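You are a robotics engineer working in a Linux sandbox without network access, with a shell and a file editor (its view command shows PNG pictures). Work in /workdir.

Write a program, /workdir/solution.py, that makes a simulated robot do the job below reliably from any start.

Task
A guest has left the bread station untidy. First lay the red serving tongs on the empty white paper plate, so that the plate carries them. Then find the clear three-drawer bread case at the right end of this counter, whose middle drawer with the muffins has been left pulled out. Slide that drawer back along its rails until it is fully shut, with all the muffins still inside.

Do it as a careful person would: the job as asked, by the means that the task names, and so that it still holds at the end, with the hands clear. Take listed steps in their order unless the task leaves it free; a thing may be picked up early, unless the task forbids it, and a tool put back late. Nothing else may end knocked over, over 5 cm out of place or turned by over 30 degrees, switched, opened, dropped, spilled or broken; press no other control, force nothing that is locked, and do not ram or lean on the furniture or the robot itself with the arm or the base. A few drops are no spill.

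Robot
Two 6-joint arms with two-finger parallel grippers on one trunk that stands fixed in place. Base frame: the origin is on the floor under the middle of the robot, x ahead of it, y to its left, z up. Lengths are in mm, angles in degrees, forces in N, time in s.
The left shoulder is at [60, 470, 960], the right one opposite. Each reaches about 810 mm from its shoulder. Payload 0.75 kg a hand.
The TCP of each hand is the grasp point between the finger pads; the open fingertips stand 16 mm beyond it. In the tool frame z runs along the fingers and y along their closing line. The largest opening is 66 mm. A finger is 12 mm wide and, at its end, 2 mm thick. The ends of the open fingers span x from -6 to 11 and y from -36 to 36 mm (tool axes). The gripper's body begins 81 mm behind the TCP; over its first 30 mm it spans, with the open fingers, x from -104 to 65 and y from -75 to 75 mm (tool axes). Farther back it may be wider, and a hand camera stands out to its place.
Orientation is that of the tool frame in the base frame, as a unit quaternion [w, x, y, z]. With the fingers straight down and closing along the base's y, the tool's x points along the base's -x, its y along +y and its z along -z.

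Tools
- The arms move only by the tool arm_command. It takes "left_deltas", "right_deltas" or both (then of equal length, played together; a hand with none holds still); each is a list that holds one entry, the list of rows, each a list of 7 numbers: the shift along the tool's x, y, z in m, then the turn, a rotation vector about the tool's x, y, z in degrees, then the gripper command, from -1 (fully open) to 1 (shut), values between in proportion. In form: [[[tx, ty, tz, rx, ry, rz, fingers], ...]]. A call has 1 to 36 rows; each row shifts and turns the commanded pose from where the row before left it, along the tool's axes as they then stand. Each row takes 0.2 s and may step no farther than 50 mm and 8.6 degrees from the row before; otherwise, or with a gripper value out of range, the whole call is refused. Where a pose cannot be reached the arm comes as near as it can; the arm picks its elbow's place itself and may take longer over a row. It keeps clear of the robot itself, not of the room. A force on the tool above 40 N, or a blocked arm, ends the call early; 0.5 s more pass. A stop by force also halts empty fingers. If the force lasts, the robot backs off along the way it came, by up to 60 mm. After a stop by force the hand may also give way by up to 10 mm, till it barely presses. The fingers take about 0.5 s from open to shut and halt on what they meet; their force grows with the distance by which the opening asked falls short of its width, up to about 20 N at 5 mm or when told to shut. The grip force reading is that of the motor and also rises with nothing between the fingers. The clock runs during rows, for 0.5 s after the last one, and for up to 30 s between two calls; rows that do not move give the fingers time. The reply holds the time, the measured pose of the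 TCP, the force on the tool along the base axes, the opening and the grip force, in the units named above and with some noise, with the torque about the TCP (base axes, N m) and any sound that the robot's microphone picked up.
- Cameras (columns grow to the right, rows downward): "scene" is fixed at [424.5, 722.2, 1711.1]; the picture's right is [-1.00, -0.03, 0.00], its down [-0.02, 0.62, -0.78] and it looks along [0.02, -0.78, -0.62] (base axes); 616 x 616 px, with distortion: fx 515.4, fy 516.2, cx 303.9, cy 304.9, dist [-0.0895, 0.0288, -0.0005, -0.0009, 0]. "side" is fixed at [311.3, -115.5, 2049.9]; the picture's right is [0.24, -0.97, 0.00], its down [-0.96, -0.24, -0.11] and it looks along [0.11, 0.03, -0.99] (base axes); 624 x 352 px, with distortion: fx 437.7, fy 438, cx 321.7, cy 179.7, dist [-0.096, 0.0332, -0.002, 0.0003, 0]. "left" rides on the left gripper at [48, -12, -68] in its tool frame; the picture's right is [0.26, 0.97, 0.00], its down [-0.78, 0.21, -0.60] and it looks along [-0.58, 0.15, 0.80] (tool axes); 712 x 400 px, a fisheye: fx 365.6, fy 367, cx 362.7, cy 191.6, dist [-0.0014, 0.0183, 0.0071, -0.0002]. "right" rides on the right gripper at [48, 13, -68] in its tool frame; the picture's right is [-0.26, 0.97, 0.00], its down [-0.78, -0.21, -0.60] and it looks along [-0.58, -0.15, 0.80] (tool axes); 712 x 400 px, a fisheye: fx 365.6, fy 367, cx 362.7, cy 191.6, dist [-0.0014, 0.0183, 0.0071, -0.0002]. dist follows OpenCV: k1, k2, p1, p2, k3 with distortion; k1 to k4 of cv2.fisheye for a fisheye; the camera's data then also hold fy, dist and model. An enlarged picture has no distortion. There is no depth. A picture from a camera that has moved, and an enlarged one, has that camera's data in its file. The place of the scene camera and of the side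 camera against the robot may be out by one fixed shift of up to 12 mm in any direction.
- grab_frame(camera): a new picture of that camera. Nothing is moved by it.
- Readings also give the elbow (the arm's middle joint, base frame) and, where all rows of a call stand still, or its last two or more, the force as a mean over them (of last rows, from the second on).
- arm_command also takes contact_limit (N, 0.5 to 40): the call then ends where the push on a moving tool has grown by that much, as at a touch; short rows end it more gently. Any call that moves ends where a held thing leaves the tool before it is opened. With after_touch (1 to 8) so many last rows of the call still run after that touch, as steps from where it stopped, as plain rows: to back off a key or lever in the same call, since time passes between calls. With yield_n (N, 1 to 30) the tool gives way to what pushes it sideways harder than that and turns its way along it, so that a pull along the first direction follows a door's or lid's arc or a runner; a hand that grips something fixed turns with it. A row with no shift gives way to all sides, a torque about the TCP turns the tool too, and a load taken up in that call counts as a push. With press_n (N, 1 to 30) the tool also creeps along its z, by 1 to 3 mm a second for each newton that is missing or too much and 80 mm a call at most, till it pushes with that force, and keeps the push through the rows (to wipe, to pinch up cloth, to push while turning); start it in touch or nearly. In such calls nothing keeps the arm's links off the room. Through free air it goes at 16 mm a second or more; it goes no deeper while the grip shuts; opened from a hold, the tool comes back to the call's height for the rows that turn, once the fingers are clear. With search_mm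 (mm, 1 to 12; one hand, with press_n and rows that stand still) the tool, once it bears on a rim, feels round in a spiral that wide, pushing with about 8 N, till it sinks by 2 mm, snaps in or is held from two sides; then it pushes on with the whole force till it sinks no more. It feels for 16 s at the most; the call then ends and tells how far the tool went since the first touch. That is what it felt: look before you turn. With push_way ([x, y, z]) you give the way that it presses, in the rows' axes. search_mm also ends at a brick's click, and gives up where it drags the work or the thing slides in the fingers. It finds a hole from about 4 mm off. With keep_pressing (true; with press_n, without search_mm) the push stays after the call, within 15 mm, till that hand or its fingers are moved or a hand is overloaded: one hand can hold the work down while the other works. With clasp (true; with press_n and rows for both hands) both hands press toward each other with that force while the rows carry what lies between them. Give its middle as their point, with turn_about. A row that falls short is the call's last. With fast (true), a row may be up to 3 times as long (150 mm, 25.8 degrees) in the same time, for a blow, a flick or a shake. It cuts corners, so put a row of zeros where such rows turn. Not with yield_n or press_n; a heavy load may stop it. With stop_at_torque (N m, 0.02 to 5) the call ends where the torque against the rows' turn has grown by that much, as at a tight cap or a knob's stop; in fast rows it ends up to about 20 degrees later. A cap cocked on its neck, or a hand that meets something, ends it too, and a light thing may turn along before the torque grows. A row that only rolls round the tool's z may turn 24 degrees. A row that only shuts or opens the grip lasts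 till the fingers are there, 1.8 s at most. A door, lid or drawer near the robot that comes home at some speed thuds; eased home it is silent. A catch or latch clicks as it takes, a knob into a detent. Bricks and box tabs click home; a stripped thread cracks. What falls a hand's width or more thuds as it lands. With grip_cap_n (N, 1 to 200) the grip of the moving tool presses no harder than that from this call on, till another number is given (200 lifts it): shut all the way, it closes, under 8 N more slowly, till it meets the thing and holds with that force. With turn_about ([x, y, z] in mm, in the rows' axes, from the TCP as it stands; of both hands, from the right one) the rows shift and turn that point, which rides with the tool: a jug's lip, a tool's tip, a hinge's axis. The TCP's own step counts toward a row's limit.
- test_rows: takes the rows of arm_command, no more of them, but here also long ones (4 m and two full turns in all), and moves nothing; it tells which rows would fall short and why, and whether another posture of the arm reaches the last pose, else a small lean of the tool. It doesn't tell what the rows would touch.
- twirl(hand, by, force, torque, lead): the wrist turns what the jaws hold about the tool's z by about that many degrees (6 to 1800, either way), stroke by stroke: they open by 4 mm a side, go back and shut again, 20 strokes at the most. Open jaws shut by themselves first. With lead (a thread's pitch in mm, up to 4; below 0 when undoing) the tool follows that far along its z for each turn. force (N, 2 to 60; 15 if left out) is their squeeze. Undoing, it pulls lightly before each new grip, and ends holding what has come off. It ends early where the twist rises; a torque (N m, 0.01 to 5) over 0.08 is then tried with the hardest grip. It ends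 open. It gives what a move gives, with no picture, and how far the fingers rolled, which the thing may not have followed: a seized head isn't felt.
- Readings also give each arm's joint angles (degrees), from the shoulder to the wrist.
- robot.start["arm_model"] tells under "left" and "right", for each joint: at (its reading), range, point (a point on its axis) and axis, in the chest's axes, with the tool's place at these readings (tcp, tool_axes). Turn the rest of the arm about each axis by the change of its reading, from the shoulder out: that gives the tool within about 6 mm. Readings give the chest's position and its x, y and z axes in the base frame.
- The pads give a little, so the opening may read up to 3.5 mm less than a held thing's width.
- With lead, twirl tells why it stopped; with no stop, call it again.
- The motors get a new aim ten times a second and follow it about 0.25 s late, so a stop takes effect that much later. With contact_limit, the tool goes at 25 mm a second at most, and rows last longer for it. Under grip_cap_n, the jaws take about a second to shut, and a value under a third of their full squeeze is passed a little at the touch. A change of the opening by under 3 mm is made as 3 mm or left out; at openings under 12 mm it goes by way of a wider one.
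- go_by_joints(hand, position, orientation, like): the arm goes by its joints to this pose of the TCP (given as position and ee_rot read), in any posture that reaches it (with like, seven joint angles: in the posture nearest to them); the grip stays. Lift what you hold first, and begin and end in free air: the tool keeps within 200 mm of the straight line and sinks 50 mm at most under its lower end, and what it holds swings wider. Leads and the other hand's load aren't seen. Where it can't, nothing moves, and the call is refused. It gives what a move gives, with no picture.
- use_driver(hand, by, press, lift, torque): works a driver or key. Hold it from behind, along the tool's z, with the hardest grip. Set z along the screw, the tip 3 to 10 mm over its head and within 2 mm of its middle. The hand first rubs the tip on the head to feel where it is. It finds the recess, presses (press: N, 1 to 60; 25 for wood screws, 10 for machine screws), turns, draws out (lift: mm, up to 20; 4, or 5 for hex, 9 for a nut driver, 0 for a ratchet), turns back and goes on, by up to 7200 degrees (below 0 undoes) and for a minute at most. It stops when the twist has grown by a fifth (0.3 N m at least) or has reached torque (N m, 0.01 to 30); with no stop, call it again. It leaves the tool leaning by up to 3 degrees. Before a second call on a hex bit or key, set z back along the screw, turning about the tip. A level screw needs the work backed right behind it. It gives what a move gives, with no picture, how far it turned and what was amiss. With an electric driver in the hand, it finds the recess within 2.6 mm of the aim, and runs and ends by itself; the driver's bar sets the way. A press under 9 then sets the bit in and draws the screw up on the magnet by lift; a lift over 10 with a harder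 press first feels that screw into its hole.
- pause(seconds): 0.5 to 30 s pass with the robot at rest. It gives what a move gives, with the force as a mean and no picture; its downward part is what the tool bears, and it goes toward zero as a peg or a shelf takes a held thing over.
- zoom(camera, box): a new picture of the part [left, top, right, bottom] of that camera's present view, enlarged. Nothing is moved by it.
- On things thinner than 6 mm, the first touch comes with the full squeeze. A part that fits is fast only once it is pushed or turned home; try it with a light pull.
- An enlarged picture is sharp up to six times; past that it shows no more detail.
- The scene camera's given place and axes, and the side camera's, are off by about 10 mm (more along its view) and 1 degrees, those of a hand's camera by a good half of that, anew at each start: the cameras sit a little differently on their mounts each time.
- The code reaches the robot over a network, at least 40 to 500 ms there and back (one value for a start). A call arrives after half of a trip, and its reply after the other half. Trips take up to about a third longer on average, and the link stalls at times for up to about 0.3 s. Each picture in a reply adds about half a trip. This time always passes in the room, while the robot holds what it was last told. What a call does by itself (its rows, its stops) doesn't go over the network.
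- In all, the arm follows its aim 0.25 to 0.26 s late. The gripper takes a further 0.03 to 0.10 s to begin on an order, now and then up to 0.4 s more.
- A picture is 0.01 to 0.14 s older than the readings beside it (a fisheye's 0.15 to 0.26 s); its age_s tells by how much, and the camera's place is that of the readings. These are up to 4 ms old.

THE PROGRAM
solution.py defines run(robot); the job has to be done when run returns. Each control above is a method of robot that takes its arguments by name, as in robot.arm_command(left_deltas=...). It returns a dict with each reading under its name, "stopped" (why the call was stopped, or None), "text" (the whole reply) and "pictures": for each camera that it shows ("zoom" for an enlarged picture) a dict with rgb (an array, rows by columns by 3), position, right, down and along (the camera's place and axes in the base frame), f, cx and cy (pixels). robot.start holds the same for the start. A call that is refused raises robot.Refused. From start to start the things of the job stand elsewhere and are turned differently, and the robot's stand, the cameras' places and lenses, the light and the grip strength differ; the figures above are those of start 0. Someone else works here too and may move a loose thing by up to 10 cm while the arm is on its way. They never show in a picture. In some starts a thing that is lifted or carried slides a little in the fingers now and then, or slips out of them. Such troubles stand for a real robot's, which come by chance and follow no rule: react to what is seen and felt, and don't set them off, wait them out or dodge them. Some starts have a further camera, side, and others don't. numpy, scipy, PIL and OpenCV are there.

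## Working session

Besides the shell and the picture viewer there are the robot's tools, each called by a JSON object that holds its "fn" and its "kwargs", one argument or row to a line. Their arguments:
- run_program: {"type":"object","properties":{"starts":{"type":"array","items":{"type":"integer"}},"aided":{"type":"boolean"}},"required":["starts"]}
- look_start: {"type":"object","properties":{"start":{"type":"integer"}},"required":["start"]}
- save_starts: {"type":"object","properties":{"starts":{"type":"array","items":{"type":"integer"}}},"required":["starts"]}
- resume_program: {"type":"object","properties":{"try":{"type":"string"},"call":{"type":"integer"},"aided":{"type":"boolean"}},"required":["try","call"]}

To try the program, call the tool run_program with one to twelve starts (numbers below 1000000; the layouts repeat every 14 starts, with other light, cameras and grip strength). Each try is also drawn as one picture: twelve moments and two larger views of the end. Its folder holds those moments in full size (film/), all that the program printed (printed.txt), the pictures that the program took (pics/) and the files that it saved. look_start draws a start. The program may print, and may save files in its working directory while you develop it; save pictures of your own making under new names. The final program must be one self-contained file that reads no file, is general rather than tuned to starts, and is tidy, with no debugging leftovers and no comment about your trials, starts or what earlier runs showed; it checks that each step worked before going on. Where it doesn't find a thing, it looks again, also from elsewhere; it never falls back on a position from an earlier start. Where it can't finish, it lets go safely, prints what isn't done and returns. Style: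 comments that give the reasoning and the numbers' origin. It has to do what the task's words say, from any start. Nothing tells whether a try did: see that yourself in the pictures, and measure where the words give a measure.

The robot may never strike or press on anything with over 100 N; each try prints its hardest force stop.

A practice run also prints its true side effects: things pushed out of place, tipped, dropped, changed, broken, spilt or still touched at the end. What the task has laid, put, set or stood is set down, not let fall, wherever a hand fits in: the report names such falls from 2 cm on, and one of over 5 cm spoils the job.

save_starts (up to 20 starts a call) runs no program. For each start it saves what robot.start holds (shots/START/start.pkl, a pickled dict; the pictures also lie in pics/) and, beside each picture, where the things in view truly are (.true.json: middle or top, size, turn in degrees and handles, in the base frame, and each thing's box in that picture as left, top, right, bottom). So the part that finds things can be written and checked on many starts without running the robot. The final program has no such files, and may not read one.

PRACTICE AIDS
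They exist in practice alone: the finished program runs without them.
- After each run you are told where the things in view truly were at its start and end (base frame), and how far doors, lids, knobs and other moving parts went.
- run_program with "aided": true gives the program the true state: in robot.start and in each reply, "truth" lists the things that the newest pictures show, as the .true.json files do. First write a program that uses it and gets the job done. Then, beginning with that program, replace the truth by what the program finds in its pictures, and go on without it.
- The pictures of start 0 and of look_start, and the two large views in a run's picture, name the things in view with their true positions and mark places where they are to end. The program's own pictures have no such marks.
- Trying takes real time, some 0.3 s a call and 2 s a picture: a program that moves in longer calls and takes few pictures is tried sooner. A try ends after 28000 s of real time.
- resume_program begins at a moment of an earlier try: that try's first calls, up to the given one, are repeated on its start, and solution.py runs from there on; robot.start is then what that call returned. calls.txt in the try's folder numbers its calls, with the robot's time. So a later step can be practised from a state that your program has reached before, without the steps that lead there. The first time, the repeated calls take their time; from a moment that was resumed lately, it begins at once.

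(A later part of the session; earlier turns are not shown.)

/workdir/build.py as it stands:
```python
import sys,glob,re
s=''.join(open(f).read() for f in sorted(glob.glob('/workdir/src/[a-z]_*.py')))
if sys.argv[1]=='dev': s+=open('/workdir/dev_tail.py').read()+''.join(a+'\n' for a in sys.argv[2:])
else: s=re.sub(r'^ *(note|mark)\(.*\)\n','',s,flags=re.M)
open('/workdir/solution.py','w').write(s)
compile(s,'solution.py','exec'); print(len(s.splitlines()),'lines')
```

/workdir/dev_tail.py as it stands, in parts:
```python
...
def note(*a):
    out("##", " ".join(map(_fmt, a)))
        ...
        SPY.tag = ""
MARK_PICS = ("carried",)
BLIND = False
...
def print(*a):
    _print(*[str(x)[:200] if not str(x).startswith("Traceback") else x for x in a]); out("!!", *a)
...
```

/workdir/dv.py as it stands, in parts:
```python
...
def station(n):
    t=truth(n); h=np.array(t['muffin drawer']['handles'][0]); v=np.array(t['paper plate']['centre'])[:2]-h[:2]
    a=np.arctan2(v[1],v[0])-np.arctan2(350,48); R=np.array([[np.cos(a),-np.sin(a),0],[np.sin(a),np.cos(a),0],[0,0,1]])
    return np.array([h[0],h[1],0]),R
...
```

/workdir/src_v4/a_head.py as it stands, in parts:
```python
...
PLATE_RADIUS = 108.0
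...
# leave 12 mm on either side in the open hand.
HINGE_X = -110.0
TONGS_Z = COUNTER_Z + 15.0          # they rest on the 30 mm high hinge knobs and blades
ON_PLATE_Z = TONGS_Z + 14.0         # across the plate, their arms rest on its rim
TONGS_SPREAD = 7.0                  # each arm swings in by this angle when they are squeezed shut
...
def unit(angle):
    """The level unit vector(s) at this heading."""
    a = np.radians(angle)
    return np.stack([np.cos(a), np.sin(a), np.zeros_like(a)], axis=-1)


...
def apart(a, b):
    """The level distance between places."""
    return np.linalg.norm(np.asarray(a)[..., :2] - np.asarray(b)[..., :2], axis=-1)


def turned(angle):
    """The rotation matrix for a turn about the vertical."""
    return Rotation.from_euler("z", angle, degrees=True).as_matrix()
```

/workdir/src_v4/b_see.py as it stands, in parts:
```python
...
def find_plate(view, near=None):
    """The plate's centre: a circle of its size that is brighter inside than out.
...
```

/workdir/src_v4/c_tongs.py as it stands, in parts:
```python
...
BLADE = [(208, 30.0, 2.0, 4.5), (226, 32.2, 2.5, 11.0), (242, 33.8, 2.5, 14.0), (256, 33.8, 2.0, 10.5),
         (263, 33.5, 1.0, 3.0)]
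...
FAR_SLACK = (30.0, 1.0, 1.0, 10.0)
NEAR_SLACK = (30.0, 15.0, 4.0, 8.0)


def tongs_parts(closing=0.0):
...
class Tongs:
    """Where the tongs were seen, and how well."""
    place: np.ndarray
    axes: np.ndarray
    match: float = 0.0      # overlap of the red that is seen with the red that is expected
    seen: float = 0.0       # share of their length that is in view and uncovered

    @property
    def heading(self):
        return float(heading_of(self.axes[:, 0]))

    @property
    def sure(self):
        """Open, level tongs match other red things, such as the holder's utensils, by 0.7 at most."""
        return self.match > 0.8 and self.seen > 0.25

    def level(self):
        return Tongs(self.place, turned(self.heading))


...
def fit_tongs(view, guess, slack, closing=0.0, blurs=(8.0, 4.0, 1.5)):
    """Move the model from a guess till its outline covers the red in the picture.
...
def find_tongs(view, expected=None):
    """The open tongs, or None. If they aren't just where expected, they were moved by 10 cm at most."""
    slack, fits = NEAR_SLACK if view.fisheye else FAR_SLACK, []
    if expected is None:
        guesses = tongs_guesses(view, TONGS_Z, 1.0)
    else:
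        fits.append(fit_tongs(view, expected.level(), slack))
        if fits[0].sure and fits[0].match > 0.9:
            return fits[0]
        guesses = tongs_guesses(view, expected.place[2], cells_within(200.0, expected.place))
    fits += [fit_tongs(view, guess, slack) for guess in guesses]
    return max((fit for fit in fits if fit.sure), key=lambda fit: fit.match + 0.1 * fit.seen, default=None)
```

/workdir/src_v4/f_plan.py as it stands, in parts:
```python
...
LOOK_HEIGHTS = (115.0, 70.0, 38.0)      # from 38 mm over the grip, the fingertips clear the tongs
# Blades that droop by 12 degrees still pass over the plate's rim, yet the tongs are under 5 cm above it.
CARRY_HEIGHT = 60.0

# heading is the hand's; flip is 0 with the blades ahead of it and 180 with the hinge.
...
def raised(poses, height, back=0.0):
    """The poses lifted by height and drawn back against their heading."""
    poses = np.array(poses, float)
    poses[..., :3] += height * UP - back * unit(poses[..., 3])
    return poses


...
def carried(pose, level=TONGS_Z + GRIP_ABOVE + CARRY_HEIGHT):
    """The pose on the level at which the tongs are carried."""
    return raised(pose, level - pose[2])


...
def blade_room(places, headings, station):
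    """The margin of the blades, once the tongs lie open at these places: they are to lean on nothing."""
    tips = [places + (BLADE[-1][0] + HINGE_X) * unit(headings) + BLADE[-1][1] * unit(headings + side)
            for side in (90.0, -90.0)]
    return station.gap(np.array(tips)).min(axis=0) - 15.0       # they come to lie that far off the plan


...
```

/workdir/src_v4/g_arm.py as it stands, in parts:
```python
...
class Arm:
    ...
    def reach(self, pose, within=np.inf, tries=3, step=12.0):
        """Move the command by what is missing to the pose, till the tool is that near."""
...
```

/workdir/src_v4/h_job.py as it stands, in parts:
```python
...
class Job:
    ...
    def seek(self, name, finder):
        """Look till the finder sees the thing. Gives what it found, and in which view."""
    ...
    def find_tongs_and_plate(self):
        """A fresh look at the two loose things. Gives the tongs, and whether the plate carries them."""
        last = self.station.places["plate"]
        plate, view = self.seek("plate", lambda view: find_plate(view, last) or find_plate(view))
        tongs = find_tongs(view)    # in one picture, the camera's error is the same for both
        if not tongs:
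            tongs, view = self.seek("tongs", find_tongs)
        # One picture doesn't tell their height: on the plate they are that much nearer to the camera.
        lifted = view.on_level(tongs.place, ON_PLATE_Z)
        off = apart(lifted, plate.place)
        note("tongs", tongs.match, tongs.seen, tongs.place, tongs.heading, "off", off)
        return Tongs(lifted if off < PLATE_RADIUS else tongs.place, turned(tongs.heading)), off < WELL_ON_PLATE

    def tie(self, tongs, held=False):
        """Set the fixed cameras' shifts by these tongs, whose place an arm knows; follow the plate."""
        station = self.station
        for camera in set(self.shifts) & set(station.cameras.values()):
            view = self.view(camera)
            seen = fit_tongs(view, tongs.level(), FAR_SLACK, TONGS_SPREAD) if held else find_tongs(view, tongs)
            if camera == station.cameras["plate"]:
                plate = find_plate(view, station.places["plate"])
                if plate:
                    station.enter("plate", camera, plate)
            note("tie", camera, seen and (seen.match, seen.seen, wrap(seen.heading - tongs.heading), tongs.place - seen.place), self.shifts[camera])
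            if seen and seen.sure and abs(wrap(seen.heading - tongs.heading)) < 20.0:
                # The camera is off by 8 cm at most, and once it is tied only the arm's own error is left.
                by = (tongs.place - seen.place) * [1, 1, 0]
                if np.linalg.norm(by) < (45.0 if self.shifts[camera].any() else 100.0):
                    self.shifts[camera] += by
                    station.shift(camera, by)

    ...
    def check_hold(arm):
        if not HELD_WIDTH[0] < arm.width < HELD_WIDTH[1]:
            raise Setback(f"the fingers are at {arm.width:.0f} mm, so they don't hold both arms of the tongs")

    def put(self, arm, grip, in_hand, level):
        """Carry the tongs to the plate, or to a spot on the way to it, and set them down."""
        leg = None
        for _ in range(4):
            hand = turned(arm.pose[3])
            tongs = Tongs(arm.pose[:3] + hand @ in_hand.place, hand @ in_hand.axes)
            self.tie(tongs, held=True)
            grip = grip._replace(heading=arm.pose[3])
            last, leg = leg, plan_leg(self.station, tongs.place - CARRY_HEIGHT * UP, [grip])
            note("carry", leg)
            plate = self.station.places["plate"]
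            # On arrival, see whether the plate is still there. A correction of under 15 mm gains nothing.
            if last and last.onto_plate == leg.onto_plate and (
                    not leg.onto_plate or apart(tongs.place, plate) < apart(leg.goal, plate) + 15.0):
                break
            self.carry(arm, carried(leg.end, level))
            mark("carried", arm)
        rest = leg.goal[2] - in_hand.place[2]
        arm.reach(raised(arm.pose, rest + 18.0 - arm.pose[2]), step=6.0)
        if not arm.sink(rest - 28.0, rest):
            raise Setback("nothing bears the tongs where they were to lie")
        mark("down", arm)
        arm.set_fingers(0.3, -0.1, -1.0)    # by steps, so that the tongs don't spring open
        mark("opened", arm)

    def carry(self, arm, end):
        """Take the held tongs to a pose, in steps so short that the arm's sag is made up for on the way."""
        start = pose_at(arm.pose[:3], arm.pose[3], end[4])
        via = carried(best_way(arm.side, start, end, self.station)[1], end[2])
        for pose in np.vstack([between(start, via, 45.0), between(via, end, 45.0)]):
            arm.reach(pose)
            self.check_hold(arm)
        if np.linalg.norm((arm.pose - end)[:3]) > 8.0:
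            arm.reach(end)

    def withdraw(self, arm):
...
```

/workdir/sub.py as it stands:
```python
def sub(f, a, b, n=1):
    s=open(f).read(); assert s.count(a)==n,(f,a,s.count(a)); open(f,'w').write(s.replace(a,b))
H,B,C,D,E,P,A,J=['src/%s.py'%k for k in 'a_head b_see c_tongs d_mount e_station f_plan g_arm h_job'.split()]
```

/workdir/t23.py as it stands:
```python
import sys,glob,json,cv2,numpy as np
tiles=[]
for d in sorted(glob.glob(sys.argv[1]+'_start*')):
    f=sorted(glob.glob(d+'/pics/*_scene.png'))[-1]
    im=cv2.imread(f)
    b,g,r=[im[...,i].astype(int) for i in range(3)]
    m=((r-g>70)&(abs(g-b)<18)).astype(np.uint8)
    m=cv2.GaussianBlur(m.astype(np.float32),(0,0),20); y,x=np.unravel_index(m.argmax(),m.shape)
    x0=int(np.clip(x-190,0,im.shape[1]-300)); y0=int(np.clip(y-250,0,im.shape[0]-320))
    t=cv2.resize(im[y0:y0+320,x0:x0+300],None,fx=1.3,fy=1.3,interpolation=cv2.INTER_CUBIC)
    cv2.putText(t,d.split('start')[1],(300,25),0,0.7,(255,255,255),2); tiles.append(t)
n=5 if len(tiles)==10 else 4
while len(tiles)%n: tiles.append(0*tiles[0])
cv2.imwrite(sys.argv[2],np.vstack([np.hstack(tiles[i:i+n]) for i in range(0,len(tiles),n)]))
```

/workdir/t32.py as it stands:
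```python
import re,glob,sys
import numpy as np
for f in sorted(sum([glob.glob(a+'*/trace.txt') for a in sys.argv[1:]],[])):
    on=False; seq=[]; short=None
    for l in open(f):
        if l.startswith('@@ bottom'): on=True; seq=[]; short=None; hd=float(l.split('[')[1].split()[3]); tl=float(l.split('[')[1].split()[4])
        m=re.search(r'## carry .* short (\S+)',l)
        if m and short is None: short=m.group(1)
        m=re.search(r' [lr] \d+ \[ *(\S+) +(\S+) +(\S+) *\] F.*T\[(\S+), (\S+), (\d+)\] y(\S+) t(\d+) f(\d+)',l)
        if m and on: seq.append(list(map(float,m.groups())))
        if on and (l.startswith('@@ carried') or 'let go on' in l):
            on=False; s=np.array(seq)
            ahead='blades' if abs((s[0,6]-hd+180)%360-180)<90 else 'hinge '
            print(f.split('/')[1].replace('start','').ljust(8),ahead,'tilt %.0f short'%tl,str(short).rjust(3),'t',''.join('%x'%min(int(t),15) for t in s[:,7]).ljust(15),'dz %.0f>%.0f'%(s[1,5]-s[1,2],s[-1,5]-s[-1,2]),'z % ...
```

```bash
cd /workdir && cat > /tmp/e1.py <<'E'
import sys; sys.path.insert(0,'/workdir')
from sub import *
sub(C,'''NEAR_SLACK = (30.0, 15.0, 4.0, 8.0)
''','''NEAR_SLACK = (30.0, 15.0, 4.0, 8.0)
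HELD_SLACK = (4.0, 4.0, 10.0, 2.0)      # between the pads they can do little but swivel
''')
sub(C,'''    def level(self):
        return Tongs(self.place, turned(self.heading))
''','''    @property
    def slope(self):
        """The angle by which the blades hang down."""
        return float(-np.degrees(np.arcsin(self.axes[2, 0])))

    def sloping(self, angle):
        return Tongs(self.place, Rotation.from_euler("ZY", [self.heading, angle], degrees=True).as_matrix())
''')
sub(C,'expected.level()','expected.sloping(0.0)')
sub(J,'fit_tongs(view, tongs.level(), FAR_SLACK','fit_tongs(view, tongs, FAR_SLACK')
sub(J,'''        plate, view = self.seek("plate", lambda view: find_plate(view, last) or find_plate(view))
        tongs = find_tongs(view) ''','''        try:
            plate, view = self.seek("plate", lambda view: find_plate(view, last) or find_plate(view))
        except Trouble:
            # Tongs that have slipped onto its rim hold the plate tipped up, so that it doesn't look
            # round. It falls back when they are lifted, and is looked for again then.
            tongs, _ = self.seek("tongs", find_tongs)
            if apart(tongs.place, last) > PLATE_RADIUS + TIPS_X + 20.0:
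                raise
            return tongs.sloping(0.0), False
        tongs = find_tongs(view) ''')
sub(J,'''            if camera == station.cameras["plate"]:
''','''            if station.cameras["plate"] in (camera, *self.arms):
''')
sub(J,'''    def put(self, arm, grip, in_hand, level):
''','''    def held(self, arm, in_hand):
        """The tongs as they hang now. Where they slide, they swivel about the pads, which the hand camera shows."""
        self.check_hold(arm)
        hand, view = turned(arm.pose[3]), arm.view()
        tongs = Tongs(arm.pose[:3] + hand @ in_hand.place, hand @ in_hand.axes)
        fits = [fit_tongs(view, tongs.sloping(angle), HELD_SLACK, TONGS_SPREAD) for angle in (0.0, -20.0, 20.0)]
        best = max(fits, key=lambda fit: fit.match)
        note("held", *[(f.match, f.slope) for f in fits])
        # Little of them is in view, so a slope of under 10 degrees can't be told from none.
        return tongs.sloping(best.slope) if best.match > 0.9 and abs(best.slope) > 10.0 else tongs

    def put(self, arm, grip, in_hand, level):
''')
sub(J,'''            hand = turned(arm.pose[3])
            tongs = Tongs(arm.pose[:3] + hand @ in_hand.place, hand @ in_hand.axes)
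            self.tie(tongs, held=True)
''','''            tongs = self.held(arm, in_hand)
            self.tie(tongs, held=True)
''')
sub(J,'self.carry(arm, carried(leg.end, level))','self.carry(arm, in_hand, carried(leg.end, level))')
sub(J,'''    def carry(self, arm, end):''','''    def carry(self, arm, in_hand, end):''')
sub(J,'''            arm.reach(pose)
            self.check_hold(arm)
        if np.linalg.norm((arm.pose - end)[:3]) > 8.0:
            arm.reach(end)
''','''            # Tongs that hang askew go that much higher, lest their low end sweep the plate along.
            excess = np.clip(abs(self.held(arm, in_hand).slope) - CARRY_SLOPE, 0.0, 15.0)
            pose = raised(pose, TIPS_X * np.radians(excess))
            arm.reach(pose)
        if np.linalg.norm((arm.pose - pose)[:3]) > 8.0:
            arm.reach(pose)
''')
sub(P,'''# Blades that droop by 12 degrees still pass over the plate's rim, yet the tongs are under 5 cm above it.
CARRY_HEIGHT = 60.0
''','''# At this height the tongs are under 5 cm above the plate's rim, and pass over it up to this slope.
CARRY_HEIGHT, CARRY_SLOPE = 60.0, 10.0
''')
sub(P,'''    tips = [places + (BLADE[-1][0] + HINGE_X) * unit(headings) + BLADE[-1][1] * unit(headings + side)
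            for side in (90.0, -90.0)]
''','''    tips = [places + TIPS_X * unit(headings) + BLADE[-1][1] * unit(headings + side) for side in (90.0, -90.0)]
''')
sub(H,'HINGE_X = -110.0\n','HINGE_X, TIPS_X = -110.0, 153.0\n')
sub('dev_tail.py','MARK_PICS = ("carried",)','MARK_PICS = ()')
E
python3 /tmp/e1.py && grep -n "level()" src/*.py; python3 build.py dev "NO_SIDE = True; SLIP = {482: 240, 498: 215, 488: 170}"; python3 -c "
for s in (107,111,178,97,99,106): print(s, s%14)"
```

```text
1346 lines
107 9
111 13
178 10
97 13
99 1
106 8
```

{"fn": "run_program", "kwargs": {
  "starts": [107,111,178,99,106,125],
  "aided": true
}}

```text
start 107: the program ran to its end; ended at 292 s after 156 calls; force stops 0; side effects: none; picture: runs/026_start107/film.png
truly, at the start (base frame, mm): roll tongs middle [493.0, 308.0, 880.0], turned -38.0 degrees; paper plate middle [482.0, 29.0, 873.0], turned -90.0 degrees; muffin drawer middle [570.0, -322.0, 1096.0], slid to 150.0 (shut 0.0, open 230.0); muffin middle [520.0, -460.0, 1104.0], turned -13.0 degrees; muffin middle [522.0, -366.0, 1104.0], turned 12.0 degrees; muffin middle [521.0, -275.0, 1104.0], turned 176.0 degrees; muffin middle [608.0, -461.0, 1104.0], turned -115.0 degrees; muffin middle [609.0, -368.0, 1104.0], turned 86.0 degrees; muffin middle [522.0, -184.0, 1104.0], turned 133.0 degrees; muffin middle [609.0, -277.0, 1104.0], turned 73.0 degrees; bagel middle [680.0, -441.0, 1273.0]; muffin middle [697.0, -460.0, 1104.0], turned -86.0 degrees; muffin middle [697.0, -369.0, 1104.0], turned 96.0 degrees; bagel middle [679.0, -324.0, 1273.0]; muffin middle [610.0, -184.0, 1104.0], turned 47.0 degrees; muffin middle [698.0, -276.0, 1104.0], turned 97.0 degrees
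truly, at the end (base frame, mm): roll tongs middle [490.0, 12.0, 894.0], turned -82.0 degrees; paper plate middle [469.0, 34.0, 873.0], turned -110.0 degrees; muffin drawer middle [720.0, -323.0, 1096.0], slid to -0.0 (shut 0.0, open 230.0)
truly, parts that move: muffin drawer slides from 0 (shut) to 230 (open) mm: 150 at the start, -0 to 150 on the way, -0 at the end; bagel toaster cancel button slides from 0 (shut) to 2 (open) mm: -0 at the start, -0 to -0 on the way, -0 at the end; bagel toaster browning dial turns from 0 (shut) to 250 (open) degrees: 100 at the start, 100 to 100 on the way, 100 at the end; bread toaster browning dial turns from 0 (shut) to 250 (open) degrees: 100 at the start, 100 to 100 on the way, 100 at the end; bagel toaster lever slides from 0 (shut) to 76 (open) mm: -0 at the start, -0 to -0 on the way, -0 at the end; bread toaster lever slides from 0 (shut) to 76 (open) mm: -0 at the start, -0 to -0 on the way, -0 at the end; bread toaster cancel button slides from 0 (shut) to 2 (open) mm: -0 at the start, -0 to -0 on the way, -0 at the end; bread cupboard door turns from 0 (shut) to 100 (open) degrees: 0 at the start, 0 to 0 on the way, 0 at the end
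Trying again: the fingers are at 0 mm, so they don't hold both arms of the tongs.
Done: the tongs lie on the plate and the drawer is shut.
cpu 22

start 111: the program ran to its end; ended at 186 s after 112 calls; force stops 0; side effects: none; picture: runs/026_start111/film.png
truly, at the start (base frame, mm): roll tongs middle [493.0, 253.0, 880.0], turned -98.0 degrees; paper plate middle [529.0, -19.0, 873.0], turned -90.0 degrees; muffin drawer middle [619.0, -369.0, 1096.0], slid to 150.0 (shut 0.0, open 230.0); muffin middle [570.0, -508.0, 1104.0], turned -12.0 degrees; muffin middle [571.0, -414.0, 1104.0], turned 12.0 degrees; muffin middle [570.0, -323.0, 1104.0], turned 177.0 degrees; muffin middle [658.0, -508.0, 1104.0], turned -115.0 degrees; muffin middle [570.0, -232.0, 1104.0], turned 134.0 degrees; muffin middle [659.0, -415.0, 1104.0], turned 86.0 degrees; muffin middle [658.0, -324.0, 1104.0], turned 73.0 degrees; muffin middle [658.0, -232.0, 1104.0], turned 48.0 degrees; bagel middle [730.0, -488.0, 1273.0]
truly, at the end (base frame, mm): roll tongs middle [544.0, -19.0, 894.0], turned -72.0 degrees; paper plate middle [531.0, -21.0, 873.0], turned -89.0 degrees; muffin drawer middle [769.0, -369.0, 1096.0], slid to -0.0 (shut 0.0, open 230.0)
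truly, parts that move: muffin drawer slides from 0 (shut) to 230 (open) mm: 150 at the start, -0 to 150 on the way, -0 at the end; bread toaster browning dial turns from 0 (shut) to 250 (open) degrees: 100 at the start, 100 to 100 on the way, 100 at the end; bagel toaster cancel button slides from 0 (shut) to 2 (open) mm: -0 at the start, -0 to -0 on the way, -0 at the end; bagel toaster browning dial turns from 0 (shut) to 250 (open) degrees: 100 at the start, 100 to 100 on the way, 100 at the end; bread toaster lever slides from 0 (shut) to 76 (open) mm: -0 at the start, -0 to -0 on the way, -0 at the end; bagel toaster lever slides from 0 (shut) to 76 (open) mm: -0 at the start, -0 to -0 on the way, -0 at the end; bagel drawer slides from 0 (shut) to 230 (open) mm: -0 at the start, -0 to -0 on the way, -0 at the end
Done: the tongs lie on the plate and the drawer is shut.
cpu 21

start 178: the program ran to its end; ended at 191 s after 108 calls; force stops 0; side effects: none; picture: runs/026_start178/film.png
truly, at the start (base frame, mm): roll tongs middle [503.0, 183.0, 880.0], turned 132.0 degrees; paper plate middle [491.0, -73.0, 873.0], turned -96.0 degrees; muffin drawer middle [546.0, -430.0, 1096.0], slid to 150.0 (shut 0.0, open 230.0); muffin middle [494.0, -470.0, 1104.0], turned 6.0 degrees; muffin middle [483.0, -563.0, 1104.0], turned -18.0 degrees; muffin middle [502.0, -379.0, 1104.0], turned 171.0 degrees; muffin middle [511.0, -289.0, 1104.0], turned 128.0 degrees; muffin middle [581.0, -480.0, 1104.0], turned 81.0 degrees; muffin middle [571.0, -572.0, 1104.0], turned -120.0 degrees; muffin middle [590.0, -389.0, 1104.0], turned 67.0 degrees; muffin middle [599.0, -297.0, 1104.0], turned 42.0 degrees; muffin middle [669.0, -489.0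, 1104.0], turned 91.0 degrees; bagel middle [644.0, -560.0, 1273.0]; bagel middle [654.0, -442.0, 1273.0]; muffin middle [660.0, -580.0, 1104.0], turned -91.0 degrees; muffin middle [678.0, -397.0, 1104.0], turned 91.0 degrees
truly, at the end (base frame, mm): roll tongs middle [468.0, -63.0, 897.0], turned 110.0 degrees; paper plate middle [494.0, -75.0, 873.0], turned -96.0 degrees; muffin drawer middle [695.0, -445.0, 1096.0], slid to -0.0 (shut 0.0, open 230.0)
truly, parts that move: muffin drawer slides from 0 (shut) to 230 (open) mm: 150 at the start, -0 to 150 on the way, -0 at the end; bagel toaster cancel button slides from 0 (shut) to 2 (open) mm: -0 at the start, -0 to -0 on the way, -0 at the end; bagel toaster browning dial turns from 0 (shut) to 250 (open) degrees: 100 at the start, 100 to 100 on the way, 100 at the end; bread toaster browning dial turns from 0 (shut) to 250 (open) degrees: 100 at the start, 100 to 100 on the way, 100 at the end; bagel toaster lever slides from 0 (shut) to 76 (open) mm: -0 at the start, -0 to -0 on the way, -0 at the end; bread toaster lever slides from 0 (shut) to 76 (open) mm: -0 at the start, -0 to -0 on the way, -0 at the end; bread toaster cancel button slides from 0 (shut) to 2 (open) mm: -0 at the start, -0 to -0 on the way, -0 at the end; bagel drawer slides from 0 (shut) to 230 (open) mm: -0 at the start, -0 to -0 on the way, -0 at the end
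Done: the tongs lie on the plate and the drawer is shut.
cpu 13

start 99: the program ran to its end; ended at 332 s after 147 calls; force stops 0; side effects: none; picture: runs/026_start99/film.png
truly, at the start (base frame, mm): roll tongs middle [520.0, 225.0, 880.0], turned 24.0 degrees; paper plate middle [498.0, 19.0, 873.0], turned -86.0 degrees; muffin drawer middle [609.0, -325.0, 1096.0], slid to 150.0 (shut 0.0, open 230.0); muffin middle [569.0, -467.0, 1104.0], turned -9.0 degrees; muffin middle [564.0, -373.0, 1104.0], turned 16.0 degrees; muffin middle [557.0, -282.0, 1104.0], turned -180.0 degrees; muffin middle [657.0, -461.0, 1104.0], turned -111.0 degrees; muffin middle [652.0, -368.0, 1104.0], turned 90.0 degrees; muffin middle [552.0, -191.0, 1104.0], turned 137.0 degrees; muffin middle [646.0, -278.0, 1104.0], turned 76.0 degrees; bread toaster browning dial middle [658.0, 529.0, 903.0], turned to 100.0 degrees (shut 0.0, open 250.0); bagel middle [727.0, -437.0, 1273.0]; muffin middle [640.0, -185.0, 1104.0], turned 51.0 degrees; muffin middle [746.0, -455.0, 1104.0], turned -82.0 degrees
truly, at the end (base frame, mm): roll tongs middle [510.0, 6.0, 897.0], turned -70.0 degrees; paper plate middle [496.0, 20.0, 873.0], turned -89.0 degrees; muffin drawer middle [759.0, -316.0, 1096.0], slid to 0.3 (shut 0.0, open 230.0)
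truly, parts that move: muffin drawer slides from 0 (shut) to 230 (open) mm: 150 at the start, 0.3 to 150 on the way, 0.3 at the end; bread toaster browning dial turns from 0 (shut) to 250 (open) degrees: 100 at the start, 100 to 100 on the way, 100 at the end; bagel toaster browning dial turns from 0 (shut) to 250 (open) degrees: 100 at the start, 100 to 100 on the way, 100 at the end; bagel toaster cancel button slides from 0 (shut) to 2 (open) mm: -0 at the start, -0 to -0 on the way, -0 at the end; bagel toaster lever slides from 0 (shut) to 76 (open) mm: -0 at the start, -0 to -0 on the way, -0 at the end; bread toaster lever slides from 0 (shut) to 76 (open) mm: -0 at the start, -0 to -0 on the way, -0 at the end; bread toaster cancel button slides from 0 (shut) to 2 (open) mm: -0 at the start, -0 to -0 on the way, -0 at the end; bread cupboard door turns from 0 (shut) to 100 (open) degrees: 0 at the start, 0 to 0 on the way, 0 at the end
Trying again: the fingers are at 0 mm, so they don't hold both arms of the tongs.
Done: the tongs lie on the plate and the drawer is shut.
cpu 34

start 106: the program ran to its end; ended at 275 s after 149 calls; force stops 0; side effects: none; picture: runs/026_start106/film.png
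truly, at the start (base frame, mm): roll tongs middle [502.0, 188.0, 880.0], turned 153.0 degrees; paper plate middle [488.0, -26.0, 873.0], turned -90.0 degrees; muffin drawer middle [576.0, -376.0, 1096.0], slid to 150.0 (shut 0.0, open 230.0); muffin middle [526.0, -515.0, 1104.0], turned -13.0 degrees; muffin middle [528.0, -421.0, 1104.0], turned 12.0 degrees; muffin middle [527.0, -330.0, 1104.0], turned 176.0 degrees; muffin middle [614.0, -516.0, 1104.0], turned -115.0 degrees; muffin middle [615.0, -422.0, 1104.0], turned 86.0 degrees; muffin middle [528.0, -239.0, 1104.0], turned 133.0 degrees; muffin middle [615.0, -332.0, 1104.0], turned 72.0 degrees; muffin middle [616.0, -239.0, 1104.0], turned 47.0 degrees; bagel middle [685.0, -496.0, 1273.0]; muffin middle [703.0, -515.0, 1104.0], turned -86.0 degrees; muffin middle [703.0, -424.0, 1104.0], turned 96.0 degrees; bagel middle [685.0, -378.0, 1273.0]; muffin middle [705.0, -331.0, 1104.0], turned 97.0 degrees
truly, at the end (base frame, mm): roll tongs middle [508.0, 26.0, 893.0], turned 107.0 degrees; paper plate middle [491.0, -11.0, 873.0], turned -93.0 degrees; muffin drawer middle [726.0, -378.0, 1096.0], slid to -0.0 (shut 0.0, open 230.0)
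truly, parts that move: muffin drawer slides from 0 (shut) to 230 (open) mm: 150 at the start, -0 to 150 on the way, -0 at the end; bagel toaster cancel button slides from 0 (shut) to 2 (open) mm: -0 at the start, -0 to -0 on the way, -0 at the end; bagel toaster browning dial turns from 0 (shut) to 250 (open) degrees: 100 at the start, 100 to 100 on the way, 100 at the end; bagel toaster lever slides from 0 (shut) to 76 (open) mm: -0 at the start, -0 to -0 on the way, -0 at the end; bread toaster browning dial turns from 0 (shut) to 250 (open) degrees: 100 at the start, 100 to 100 on the way, 100 at the end; bread toaster lever slides from 0 (shut) to 76 (open) mm: -0 at the start, -0 to -0 on the way, -0 at the end; bread toaster cancel button slides from 0 (shut) to 2 (open) mm: -0 at the start, -0 to -0 on the way, -0 at the end; bread cupboard door turns from 0 (shut) to 100 (open) degrees: 0 at the start, 0 to 0 on the way, 0 at the end
Trying again: the fingers are at 0 mm, so they don't hold both arms of the tongs.
Done: the tongs lie on the plate and the drawer is shut.
cpu 34

start 125: the program ran to its end; ended at 197 s after 108 calls; force stops 0; side effects: none; picture: runs/026_start125/film.png
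truly, at the start (base frame, mm): roll tongs middle [493.0, 253.0, 880.0], turned -98.0 degrees; paper plate middle [529.0, -19.0, 873.0], turned -90.0 degrees; muffin drawer middle [619.0, -369.0, 1096.0], slid to 150.0 (shut 0.0, open 230.0); muffin middle [570.0, -508.0, 1104.0], turned -12.0 degrees; muffin middle [571.0, -414.0, 1104.0], turned 12.0 degrees; muffin middle [570.0, -323.0, 1104.0], turned 177.0 degrees; muffin middle [658.0, -508.0, 1104.0], turned -115.0 degrees; muffin middle [570.0, -232.0, 1104.0], turned 134.0 degrees; muffin middle [659.0, -415.0, 1104.0], turned 86.0 degrees; muffin middle [658.0, -324.0, 1104.0], turned 73.0 degrees; muffin middle [658.0, -232.0, 1104.0], turned 48.0 degrees; bagel middle [730.0, -488.0, 1273.0]
truly, at the end (base frame, mm): roll tongs middle [546.0, -14.0, 894.0], turned -72.0 degrees; paper plate middle [530.0, -21.0, 873.0], turned -89.0 degrees; muffin drawer middle [769.0, -369.0, 1096.0], slid to -0.0 (shut 0.0, open 230.0)
truly, parts that move: muffin drawer slides from 0 (shut) to 230 (open) mm: 150 at the start, -0 to 150 on the way, -0 at the end; bread toaster browning dial turns from 0 (shut) to 250 (open) degrees: 100 at the start, 100 to 100 on the way, 100 at the end; bread toaster cancel button slides from 0 (shut) to 2 (open) mm: -0 at the start, -0 to -0 on the way, -0 at the end; bagel toaster browning dial turns from 0 (shut) to 250 (open) degrees: 100 at the start, 100 to 100 on the way, 100 at the end; bread toaster lever slides from 0 (shut) to 76 (open) mm: -0 at the start, -0 to -0 on the way, -0 at the end; bagel toaster lever slides from 0 (shut) to 76 (open) mm: -0 at the start, -0 to -0 on the way, -0 at the end; bagel toaster cancel button slides from 0 (shut) to 2 (open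) mm: -0 at the start, -0 to -0 on the way, -0 at the end; bagel drawer slides from 0 (shut) to 230 (open) mm: -0 at the start, -0 to -0 on the way, -0 at the end
Done: the tongs lie on the plate and the drawer is shut.
cpu 17
```

```bash
cd /workdir && python3 t32.py runs/026; for r in 107 106; do echo == $r; awk '/let go on/,/prepush/' runs/026_start$r/trace.txt | grep -v '^## held' | grep -E '^(##|@@|!!)|T\[|P\[' | cut -c1-170; done; grep -h '^## held' runs/026_start*/trace.txt | python3 -c "
import sys,re
o=[]
for l in sys.stdin:
    f=[tuple(map(float,m.split())) for m in re.findall(r'\(([^)]*)\)',l)]
    b=max(f,key=lambda x:x[0]); o.append('%.2f/%.0f'%b)
print(' '.join(o))"
```

```text
026_106  hinge  tilt 31 short  15 t 3222323334      dz 1>-2 z 937..953 foot last5 919
026_106  hinge  tilt 36 short  -1 t fffffffff       dz -7>-10 z 931..951 foot last5 916
026_107  blades tilt 30 short  -1 t 0242            dz -5>-4 z 941..955 foot last5 865
026_107  blades tilt 30 short  -3 t 024222222       dz -6>-6 z 939..955 foot last5 921
026_111  blades tilt 37 short  -2 t 3312222121      dz -9>-10 z 934..956 foot last5 918
026_125  blades tilt 37 short  -1 t 3322211222      dz -12>-14 z 935..955 foot last5 916
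026_178  hinge  tilt 36 short  31 t 113111111       dz -13>-17 z 931..971 foot last5 914
026_99   blades tilt 31 short  -4 t 02232           dz -8>-8 z 940..954 foot last5 865
026_99   blades tilt 31 short  -3 t 1134323232      dz -6>-4 z 938..952 foot last5 922
== 107
!! Try dev: tongs let go on purpose at 227
 31 t52 l 3 [470.4 255.7 945.6] F [-2.  0. -1.] w 65.9 T[455, 265, 881] y-55 t2 f864 P[481, 33, 907] 
!! Trying again: the fingers are at 0 mm, so they don't hold both arms of the tongs.
## best 0.65 0.48 [484.  22.] 0.0
## best 0.59 0.45 [484.  32.] 0.0
## best 0.65 0.42 [526. -20.] 0.0
## best 0.59 0.42 [526. -20.] 0.0
## best 0.65 0.53 [502.  34.] 0.0
## best 0.59 0.31 [754. 378.] 0.0
## best 0.65 0.37 [478. 128.] 0.0
## best 0.59 0.48 [ 466. -480.] 0.0
## best 0.65 0.50 [518. 108.] 0.0
## best 0.59 0.42 [ 458. -168.] 0.0
## hand 0 0.97 0.63 [462.6 252.3 877.7] -54.16 [-0.   0.8  0. ] (0.75 [-0.6 -4.   4.3])
## best 0.65 0.46 [484.  32.] 0.0
## tie scene (0.98 0.99 -1.72 [-1.5  5.8 -0.1]) [4.2 4.  0. ]
## plan [left plate=1 cost 0.38 margin 30 short 0 start [463. 252. 883. -54.  32.] end [483.  29. 899. -80.]] [left plate=1 cost 0.38 margin 30 short 0 start [463. 252. 8
## hand 1 0.99 0.71 [462.2 252.2 882.9] -53.97 [-2.   3.1  0.1] (0.75 [-0.6 -4.   4.3])
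## hand 2 0.99 0.62 [462.5 251.5 882.1] -53.84 [-3.4  2.6  0.1] (0.75 [-0.6 -4.   4.3])
@@ bottom pose [464.9 250.2 886.6 -52.9  30.5  -0.6] lead [-2.9 -1.9 -3.1  0.2 -0.  -0.6] w 65.9
 76 t167 l 4 [464.5 249.4 886. ] F [2. 1. 4.] w 11.2 T[444, 259, 880] y-63 t0 f865 P[467, 35, 873] 
@@ gripped pose [464.5 249.4 886.  -52.8  30.6  -1. ] lead [-2.5 -1.1 -2.5  0.1 -0.2 -0.3] w 11.2
 77 t171 l 13 [460.  250.3 947.2] F [ -2.  -0. -13.] w 11.2 T[440, 260, 941] y-64 t2 f924 
@@ lifted pose [460.  250.3 947.2 -54.2  31.9  -0.1] lead [ 2.3 -2.1 18.8 -0.6  2.3  1.6] w 11.2
## best 0.65 0.93 [468.  34.] 0.0
## tie scene (0.93 0.87 -2.58 [ 0.3 -4.7 -0.1]) [2.7 9.8 0. ]
## carry [left plate=1 cost 0.42 margin 39 short -3 start [460. 250. 888. -54.  32.] end [469.  26. 899. -80.]]
 81 t173 l 6 [461.8 226.6 962. ] F [-15.   6.  -4.] w 11.2 T[444, 239, 955] y-72 t4 f935 
 83 t175 l 6 [463.4 198.4 946.1] F [-16.   6.  -4.] w 11.2 T[447, 213, 940] y-81 t2 f922 
 85 t177 l 6 [462.8 171.8 945.2] F [-17.   9.  -4.] w 11.2 T[449, 189, 939] y-90 t2 f921 
 86 pic left T[449, 189, 939] y-90 t2 f922
 87 t179 l 6 [464.7 135.2 946. ] F [-17.   9.  -4.] w 11.2 T[451, 153, 940] y-90 t2 f922 
 89 t181 l 6 [465.1 100.  945.2] F [-16.  13.  -3.] w 11.2 T[451, 117, 939] y-90 t2 f922 
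 91 t183 l 6 [468.8  61.8 945.9] F [-18.  14.  -4.] w 11.2 T[455, 79, 940] y-90 t2 f922 
 93 t185 l 5 [470.2  27.2 944.8] F [-19.  17.  -5.] w 11.2 T[456, 44, 939] y-90 t2 f921 
@@ carried pose [470.2  27.2 944.8 -79.8  32.1   0. ] lead [-1.6 -4.7  6.8 -0.3  1.1  0.1] w 11.2
## best 0.65 0.82 [470.  28.] 0.0
## tie scene (0.96 0.82 -2.87 [-0.7  0.   0.7]) [3.1 5.1 0. ]
## carry [left plate=1 cost 0.28 margin 38 short -3 start [470.  27. 886. -80.  32.] end [470.  25. 899. -80.]]
 96 t188 l 7 [472.2  25.2 922.5] F [ 5. -3.  5.] w 11.2 T[458, 42, 916] y-90 t3 f898 
 97 t189 l 2 [472.1  26.  918.3] F [ 5. -2.  6.] w 11.2 T[458, 43, 912] y-89 t2 f894 
 98 t190 l 2 [471.2  26.1 913.4] F [-1.  1.  4.] w 11.2 T[458, 43, 907] y-89 t2 f890 
 99 t191 l 2 [471.1  26.2 909. ] F [-4.  3.  1.] w 11.2 T[457, 43, 903] y-89 t2 f886 
100 t192 l 2 [469.8  27.2 902.9] F [-14.  12.  -1.] w 11.2 T[456, 44, 897] y-90 t1 f881 P[467, 35, 874] 
101 t192 l 2 [469.9  26.2 902.3] F [-10.   7.   2.] w 11.2 T[456, 43, 897] y-90 t0 f882 P[468, 35, 874] 
102 t194 l 2 [470.1  25.9 901.8] F [ 4. -3.  8.] w 11.2 P[468, 34, 873] 
103 t194 l 2 [470.1  26.  901.8] F [-4.  4.  7.] w 11.2 T[456, 43, 897] y-90 t0 f881 
@@ down pose [470.1  26.  901.9 -79.3  31.2  -1. ] lead [-2.7 -2.5 -0.1 -0.   0.4 -0.4] w 11.2
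105 t198 l 4 [470.1  25.9 901.9] F [-0. -0.  1.] w 22.0 T[461, 43, 897] y-87 t0 f882 
106 t200 l 4 [470.2  25.9 902. ] F [ 2. -2.  2.] w 36.7 T[466, 42, 897] y-83 t0 f882 
107 t201 l 4 [470.3  25.6 902.2] F [ 1. -2.  1.] w 65.9 T[471, 42, 896] y-82 t6 f874 P[469, 34, 873] 
@@ opened pose [470.3  25.6 902.2 -79.3  31.5  -0.9] lead [-2.9 -2.1 -0.4 -0.   0.1 -0.4] w 65.9
## best 0.65 0.86 [468.  28.] 0.0
## tongs 0.97 1.00 [470.8   9.1 880. ] -81.93 off 6.63
@@ prepush pose [ 394.8 -332.  1159.7   -4.7   67.2    4.8] lead [ 3.   1.5  1.  -0.6 -0.2  0.9] w 0.0
== 106
!! Try dev: tongs let go on purpose at 165
 49 t93 l 3 [471.4 136.4 944.3] F [-7.  7. -1.] w 65.5 T[545, 166, 880] y128 t180 f865 P[494, -9, 873] 
!! Trying again: the fingers are at 0 mm, so they don't hold both arms of the tongs.
## best 0.65 0.96 [492.  12.] 0.0
## tongs 0.94 1.00 [535.4 192.9 879.1] 127.80 off 191.27
## hand 0 0.98 0.55 [545.2 169.7 879.2] 130.49 [ 6.3 -0.7  0. ] (0.73 [-3.1  1.6  6.2])
## best 0.65 0.95 [492.  14.] 0.0
## tie scene (0.94 0.90 -2.33 [ 11.3 -24.6   0.6]) [3.9 5.2 0. ]
## plan [left plate=1 cost 0.82 margin 10 short 0 start [545. 170. 884. -50.  37.] end [503. -11. 899. -70.]] [left plate=1 cost 0.82 margin 10 short 0 start [545. 170. 8
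## hand 1 0.99 0.52 [551.6 168.  877.7] 130.99 [ 7.6 -1.7  0.1] (0.73 [-3.1  1.6  6.2])
## hand 2 0.99 0.47 [556.9 165.4 878. ] 131.04 [ 9.9 -2.1  0.2] (0.73 [-3.1  1.6  6.2])
@@ bottom pose [557.5 164.9 887.9 -48.7  36.5  -0.5] lead [-1.6 -2.1 -0.1 -0.1  0.3 -0.3] w 65.8
 71 t143 l 4 [557.7 164.5 887.3] F [-9.  4.  5.] w 12.6 T[537, 157, 880] y135 t176 f862 
@@ gripped pose [557.7 164.5 887.3 -48.9  36.6  -0.6] lead [-1.8 -1.7  0.5  0.1  0.2 -0.2] w 12.6
 72 t146 l 12 [556.4 167.8 937.9] F [ -1.   1. -11.] w 12.6 T[536, 161, 931] y136 t175 f913 
 73 t148 l 4 [559.1 164.6 948. ] F [ -1.   1. -10.] w 12.6 T[539, 157, 940] y136 t175 f920 
@@ lifted pose [559.1 164.6 948.  -49.1  36.8   0. ] lead [-1.9 -5.1 28.7 -0.4  3.2  0.9] w 12.6
## best 0.65 0.91 [504. -12.] 0.0
## tie scene (0.89 0.81 -3.57 [8.4 0.5 0.8]) [ 15.2 -19.5   0. ]
## carry [left plate=1 cost 0.95 margin 10 short -1 start [559. 165. 884. -49.  37.] end [513. -13. 899. -70.]]
 77 t151 l 6 [540.5 160.2 955.8] F [17. -9. -4.] w 12.6 T[520, 157, 946] y125 t175 f924 
 78 pic left T[520, 157, 947] y125 t175 f925
 79 t153 l 6 [518.1 165.  948.6] F [ 19. -10.  -4.] w 12.6 T[499, 165, 938] y115 t176 f922 
 80 pic left T[499, 166, 938] y115 t176 f922
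 81 t156 l 6 [514.4 123.4 961.2] F [-16.  10.  -2.] w 12.6 T[495, 124, 951] y115 t175 f931 
 82 pic left T[496, 123, 951] y115 t175 f931
 83 t158 l 7 [518.   77.2 947.7] F [-18.  13.  -4.] w 12.6 T[498, 77, 937] y115 t175 f918 
 85 t160 l 6 [514.3  32.8 945.1] F [-20.  16.  -4.] w 12.6 T[494, 32, 935] y115 t175 f916 
 87 t163 l 6 [512.9 -13.2 946.7] F [-22.  21.  -6.] w 12.6 T[493, -14, 937] y115 t175 f917 
@@ carried pose [512.9 -13.2 946.7 -70.2  37.    0.1] lead [-3.4 -5.4  7.8 -0.1  0.8 -0.4] w 12.6
 89 pic scene T[493, -15, 936] y115 t175 f917
## best 0.65 0.93 [512. -10.] 0.0
## tie scene (0.91 0.81 -2.71 [-6.3 -9.7  1.3]) [ 23.6 -18.9   0. ]
## carry [left plate=1 cost 0.90 margin 13 short -1 start [513. -13. 882. -70.  37.] end [506. -21. 899. -70.]]
 90 t166 l 7 [514.4 -15.1 927.9] F [ 6. -4.  6.] w 12.6 T[494, -16, 917] y115 t175 f897 
 91 t167 l 2 [514.4 -15.  924.1] F [ 6. -4.  6.] w 12.6 T[494, -16, 914] y115 t175 f893 
 92 t168 l 2 [513.8 -14.8 917. ] F [-8.  8.  1.] w 12.6 T[493, -16, 907] y115 t175 f888 
 93 t169 l 2 [512.7 -14.5 912.2] F [-9.  8.  1.] w 12.6 T[492, -15, 902] y115 t176 f885 
 94 t170 l 2 [512.5 -14.2 907.1] F [-21.  18.  -1.] w 12.6 T[492, -15, 897] y115 t176 f881 P[494, -9, 874] 
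 95 t171 l 2 [512.9 -14.4 906.2] F [-13.  12.   2.] w 12.6 T[492, -15, 896] y115 t176 f880 P[493, -8, 876] 
 96 t172 l 2 [512.7 -14.4 904.1] F [-19.  17.   2.] w 12.6 T[492, -15, 893] y115 t176 f871 P[493, -9, 873] 
 97 t173 l 2 [512.9 -14.5 904. ] F [-1.  1.  7.] w 12.6 P[494, -9, 873] 
@@ down pose [513.  -14.6 903.9 -69.8  35.6  -1. ] lead [-4.7 -2.9  0.1  0.3  0.3 -0.6] w 12.6
100 t178 l 4 [512.9 -14.6 903.7] F [-9. 10.  3.] w 23.1 T[498, -12, 894] y111 t178 f874 P[493, -9, 873] 
101 t179 l 4 [512.7 -14.5 901.7] F [-7.  8.  2.] w 36.0 T[504, -9, 894] y107 t178 f874 P[491, -11, 873] 
@@ opened pose [511.8 -14.  899.2 -69.6  35.   -1.4] lead [-3.5 -3.5  4.8  0.   1.  -0.2] w 66.1
## best 0.65 0.93 [502. -24.] 0.0
## tongs 0.94 1.00 [512.3 -18.9 878.4] 106.50 off 17.13
@@ prepush pose [ 411.6 -366.4 1158.    -3.    67.5    3.2] lead [ 3.8  0.3  2.8 -0.4 -0.1  0.6] w 0.0
0.95/-5 0.95/-6 0.95/-5 0.95/-5 0.95/-3 0.95/-4 0.95/-5 0.96/-4 0.96/-4 1.00/1 1.00/1 1.00/2 0.99/1 0.99/1 0.99/1 0.99/0 0.99/0 1.00/-0 1.00/-0 1.00/-2 1.00/1 1.00/1 1.00/-2 1.00/1 1.00/1 1.00/2 1.00/2 1.00/1 1.00/0 0.97/1 0.97/2 0.97/2 0.98/2 0.98/2 0.98/2 0.97/-0 0.97/1 0.97/0 0.97/0 0.99/-1 0.99/-1 0.99/-1 0.99/-1 1.00/-2 1.00/-2 1.00/-2 0.99/-1 0.99/2 0.99/4 0.96/-1 0.96/-1 0.96/0 0.98/-1 0.96/1 0.94/1 0.92/1 0.92/-25 0.75/-28 0.98/1 0.98/1 0.98/0 0.98/0 0.99/0 0.99/0 0.98/-1 0.98/-2 0.97/2 0.97/-2 0.96/-3 0.97/-2 0.98/0 0.98/-3
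```

```bash
cd /workdir && python3 t23.py runs/026 /tmp/e.png
```

```text
(no output)
```

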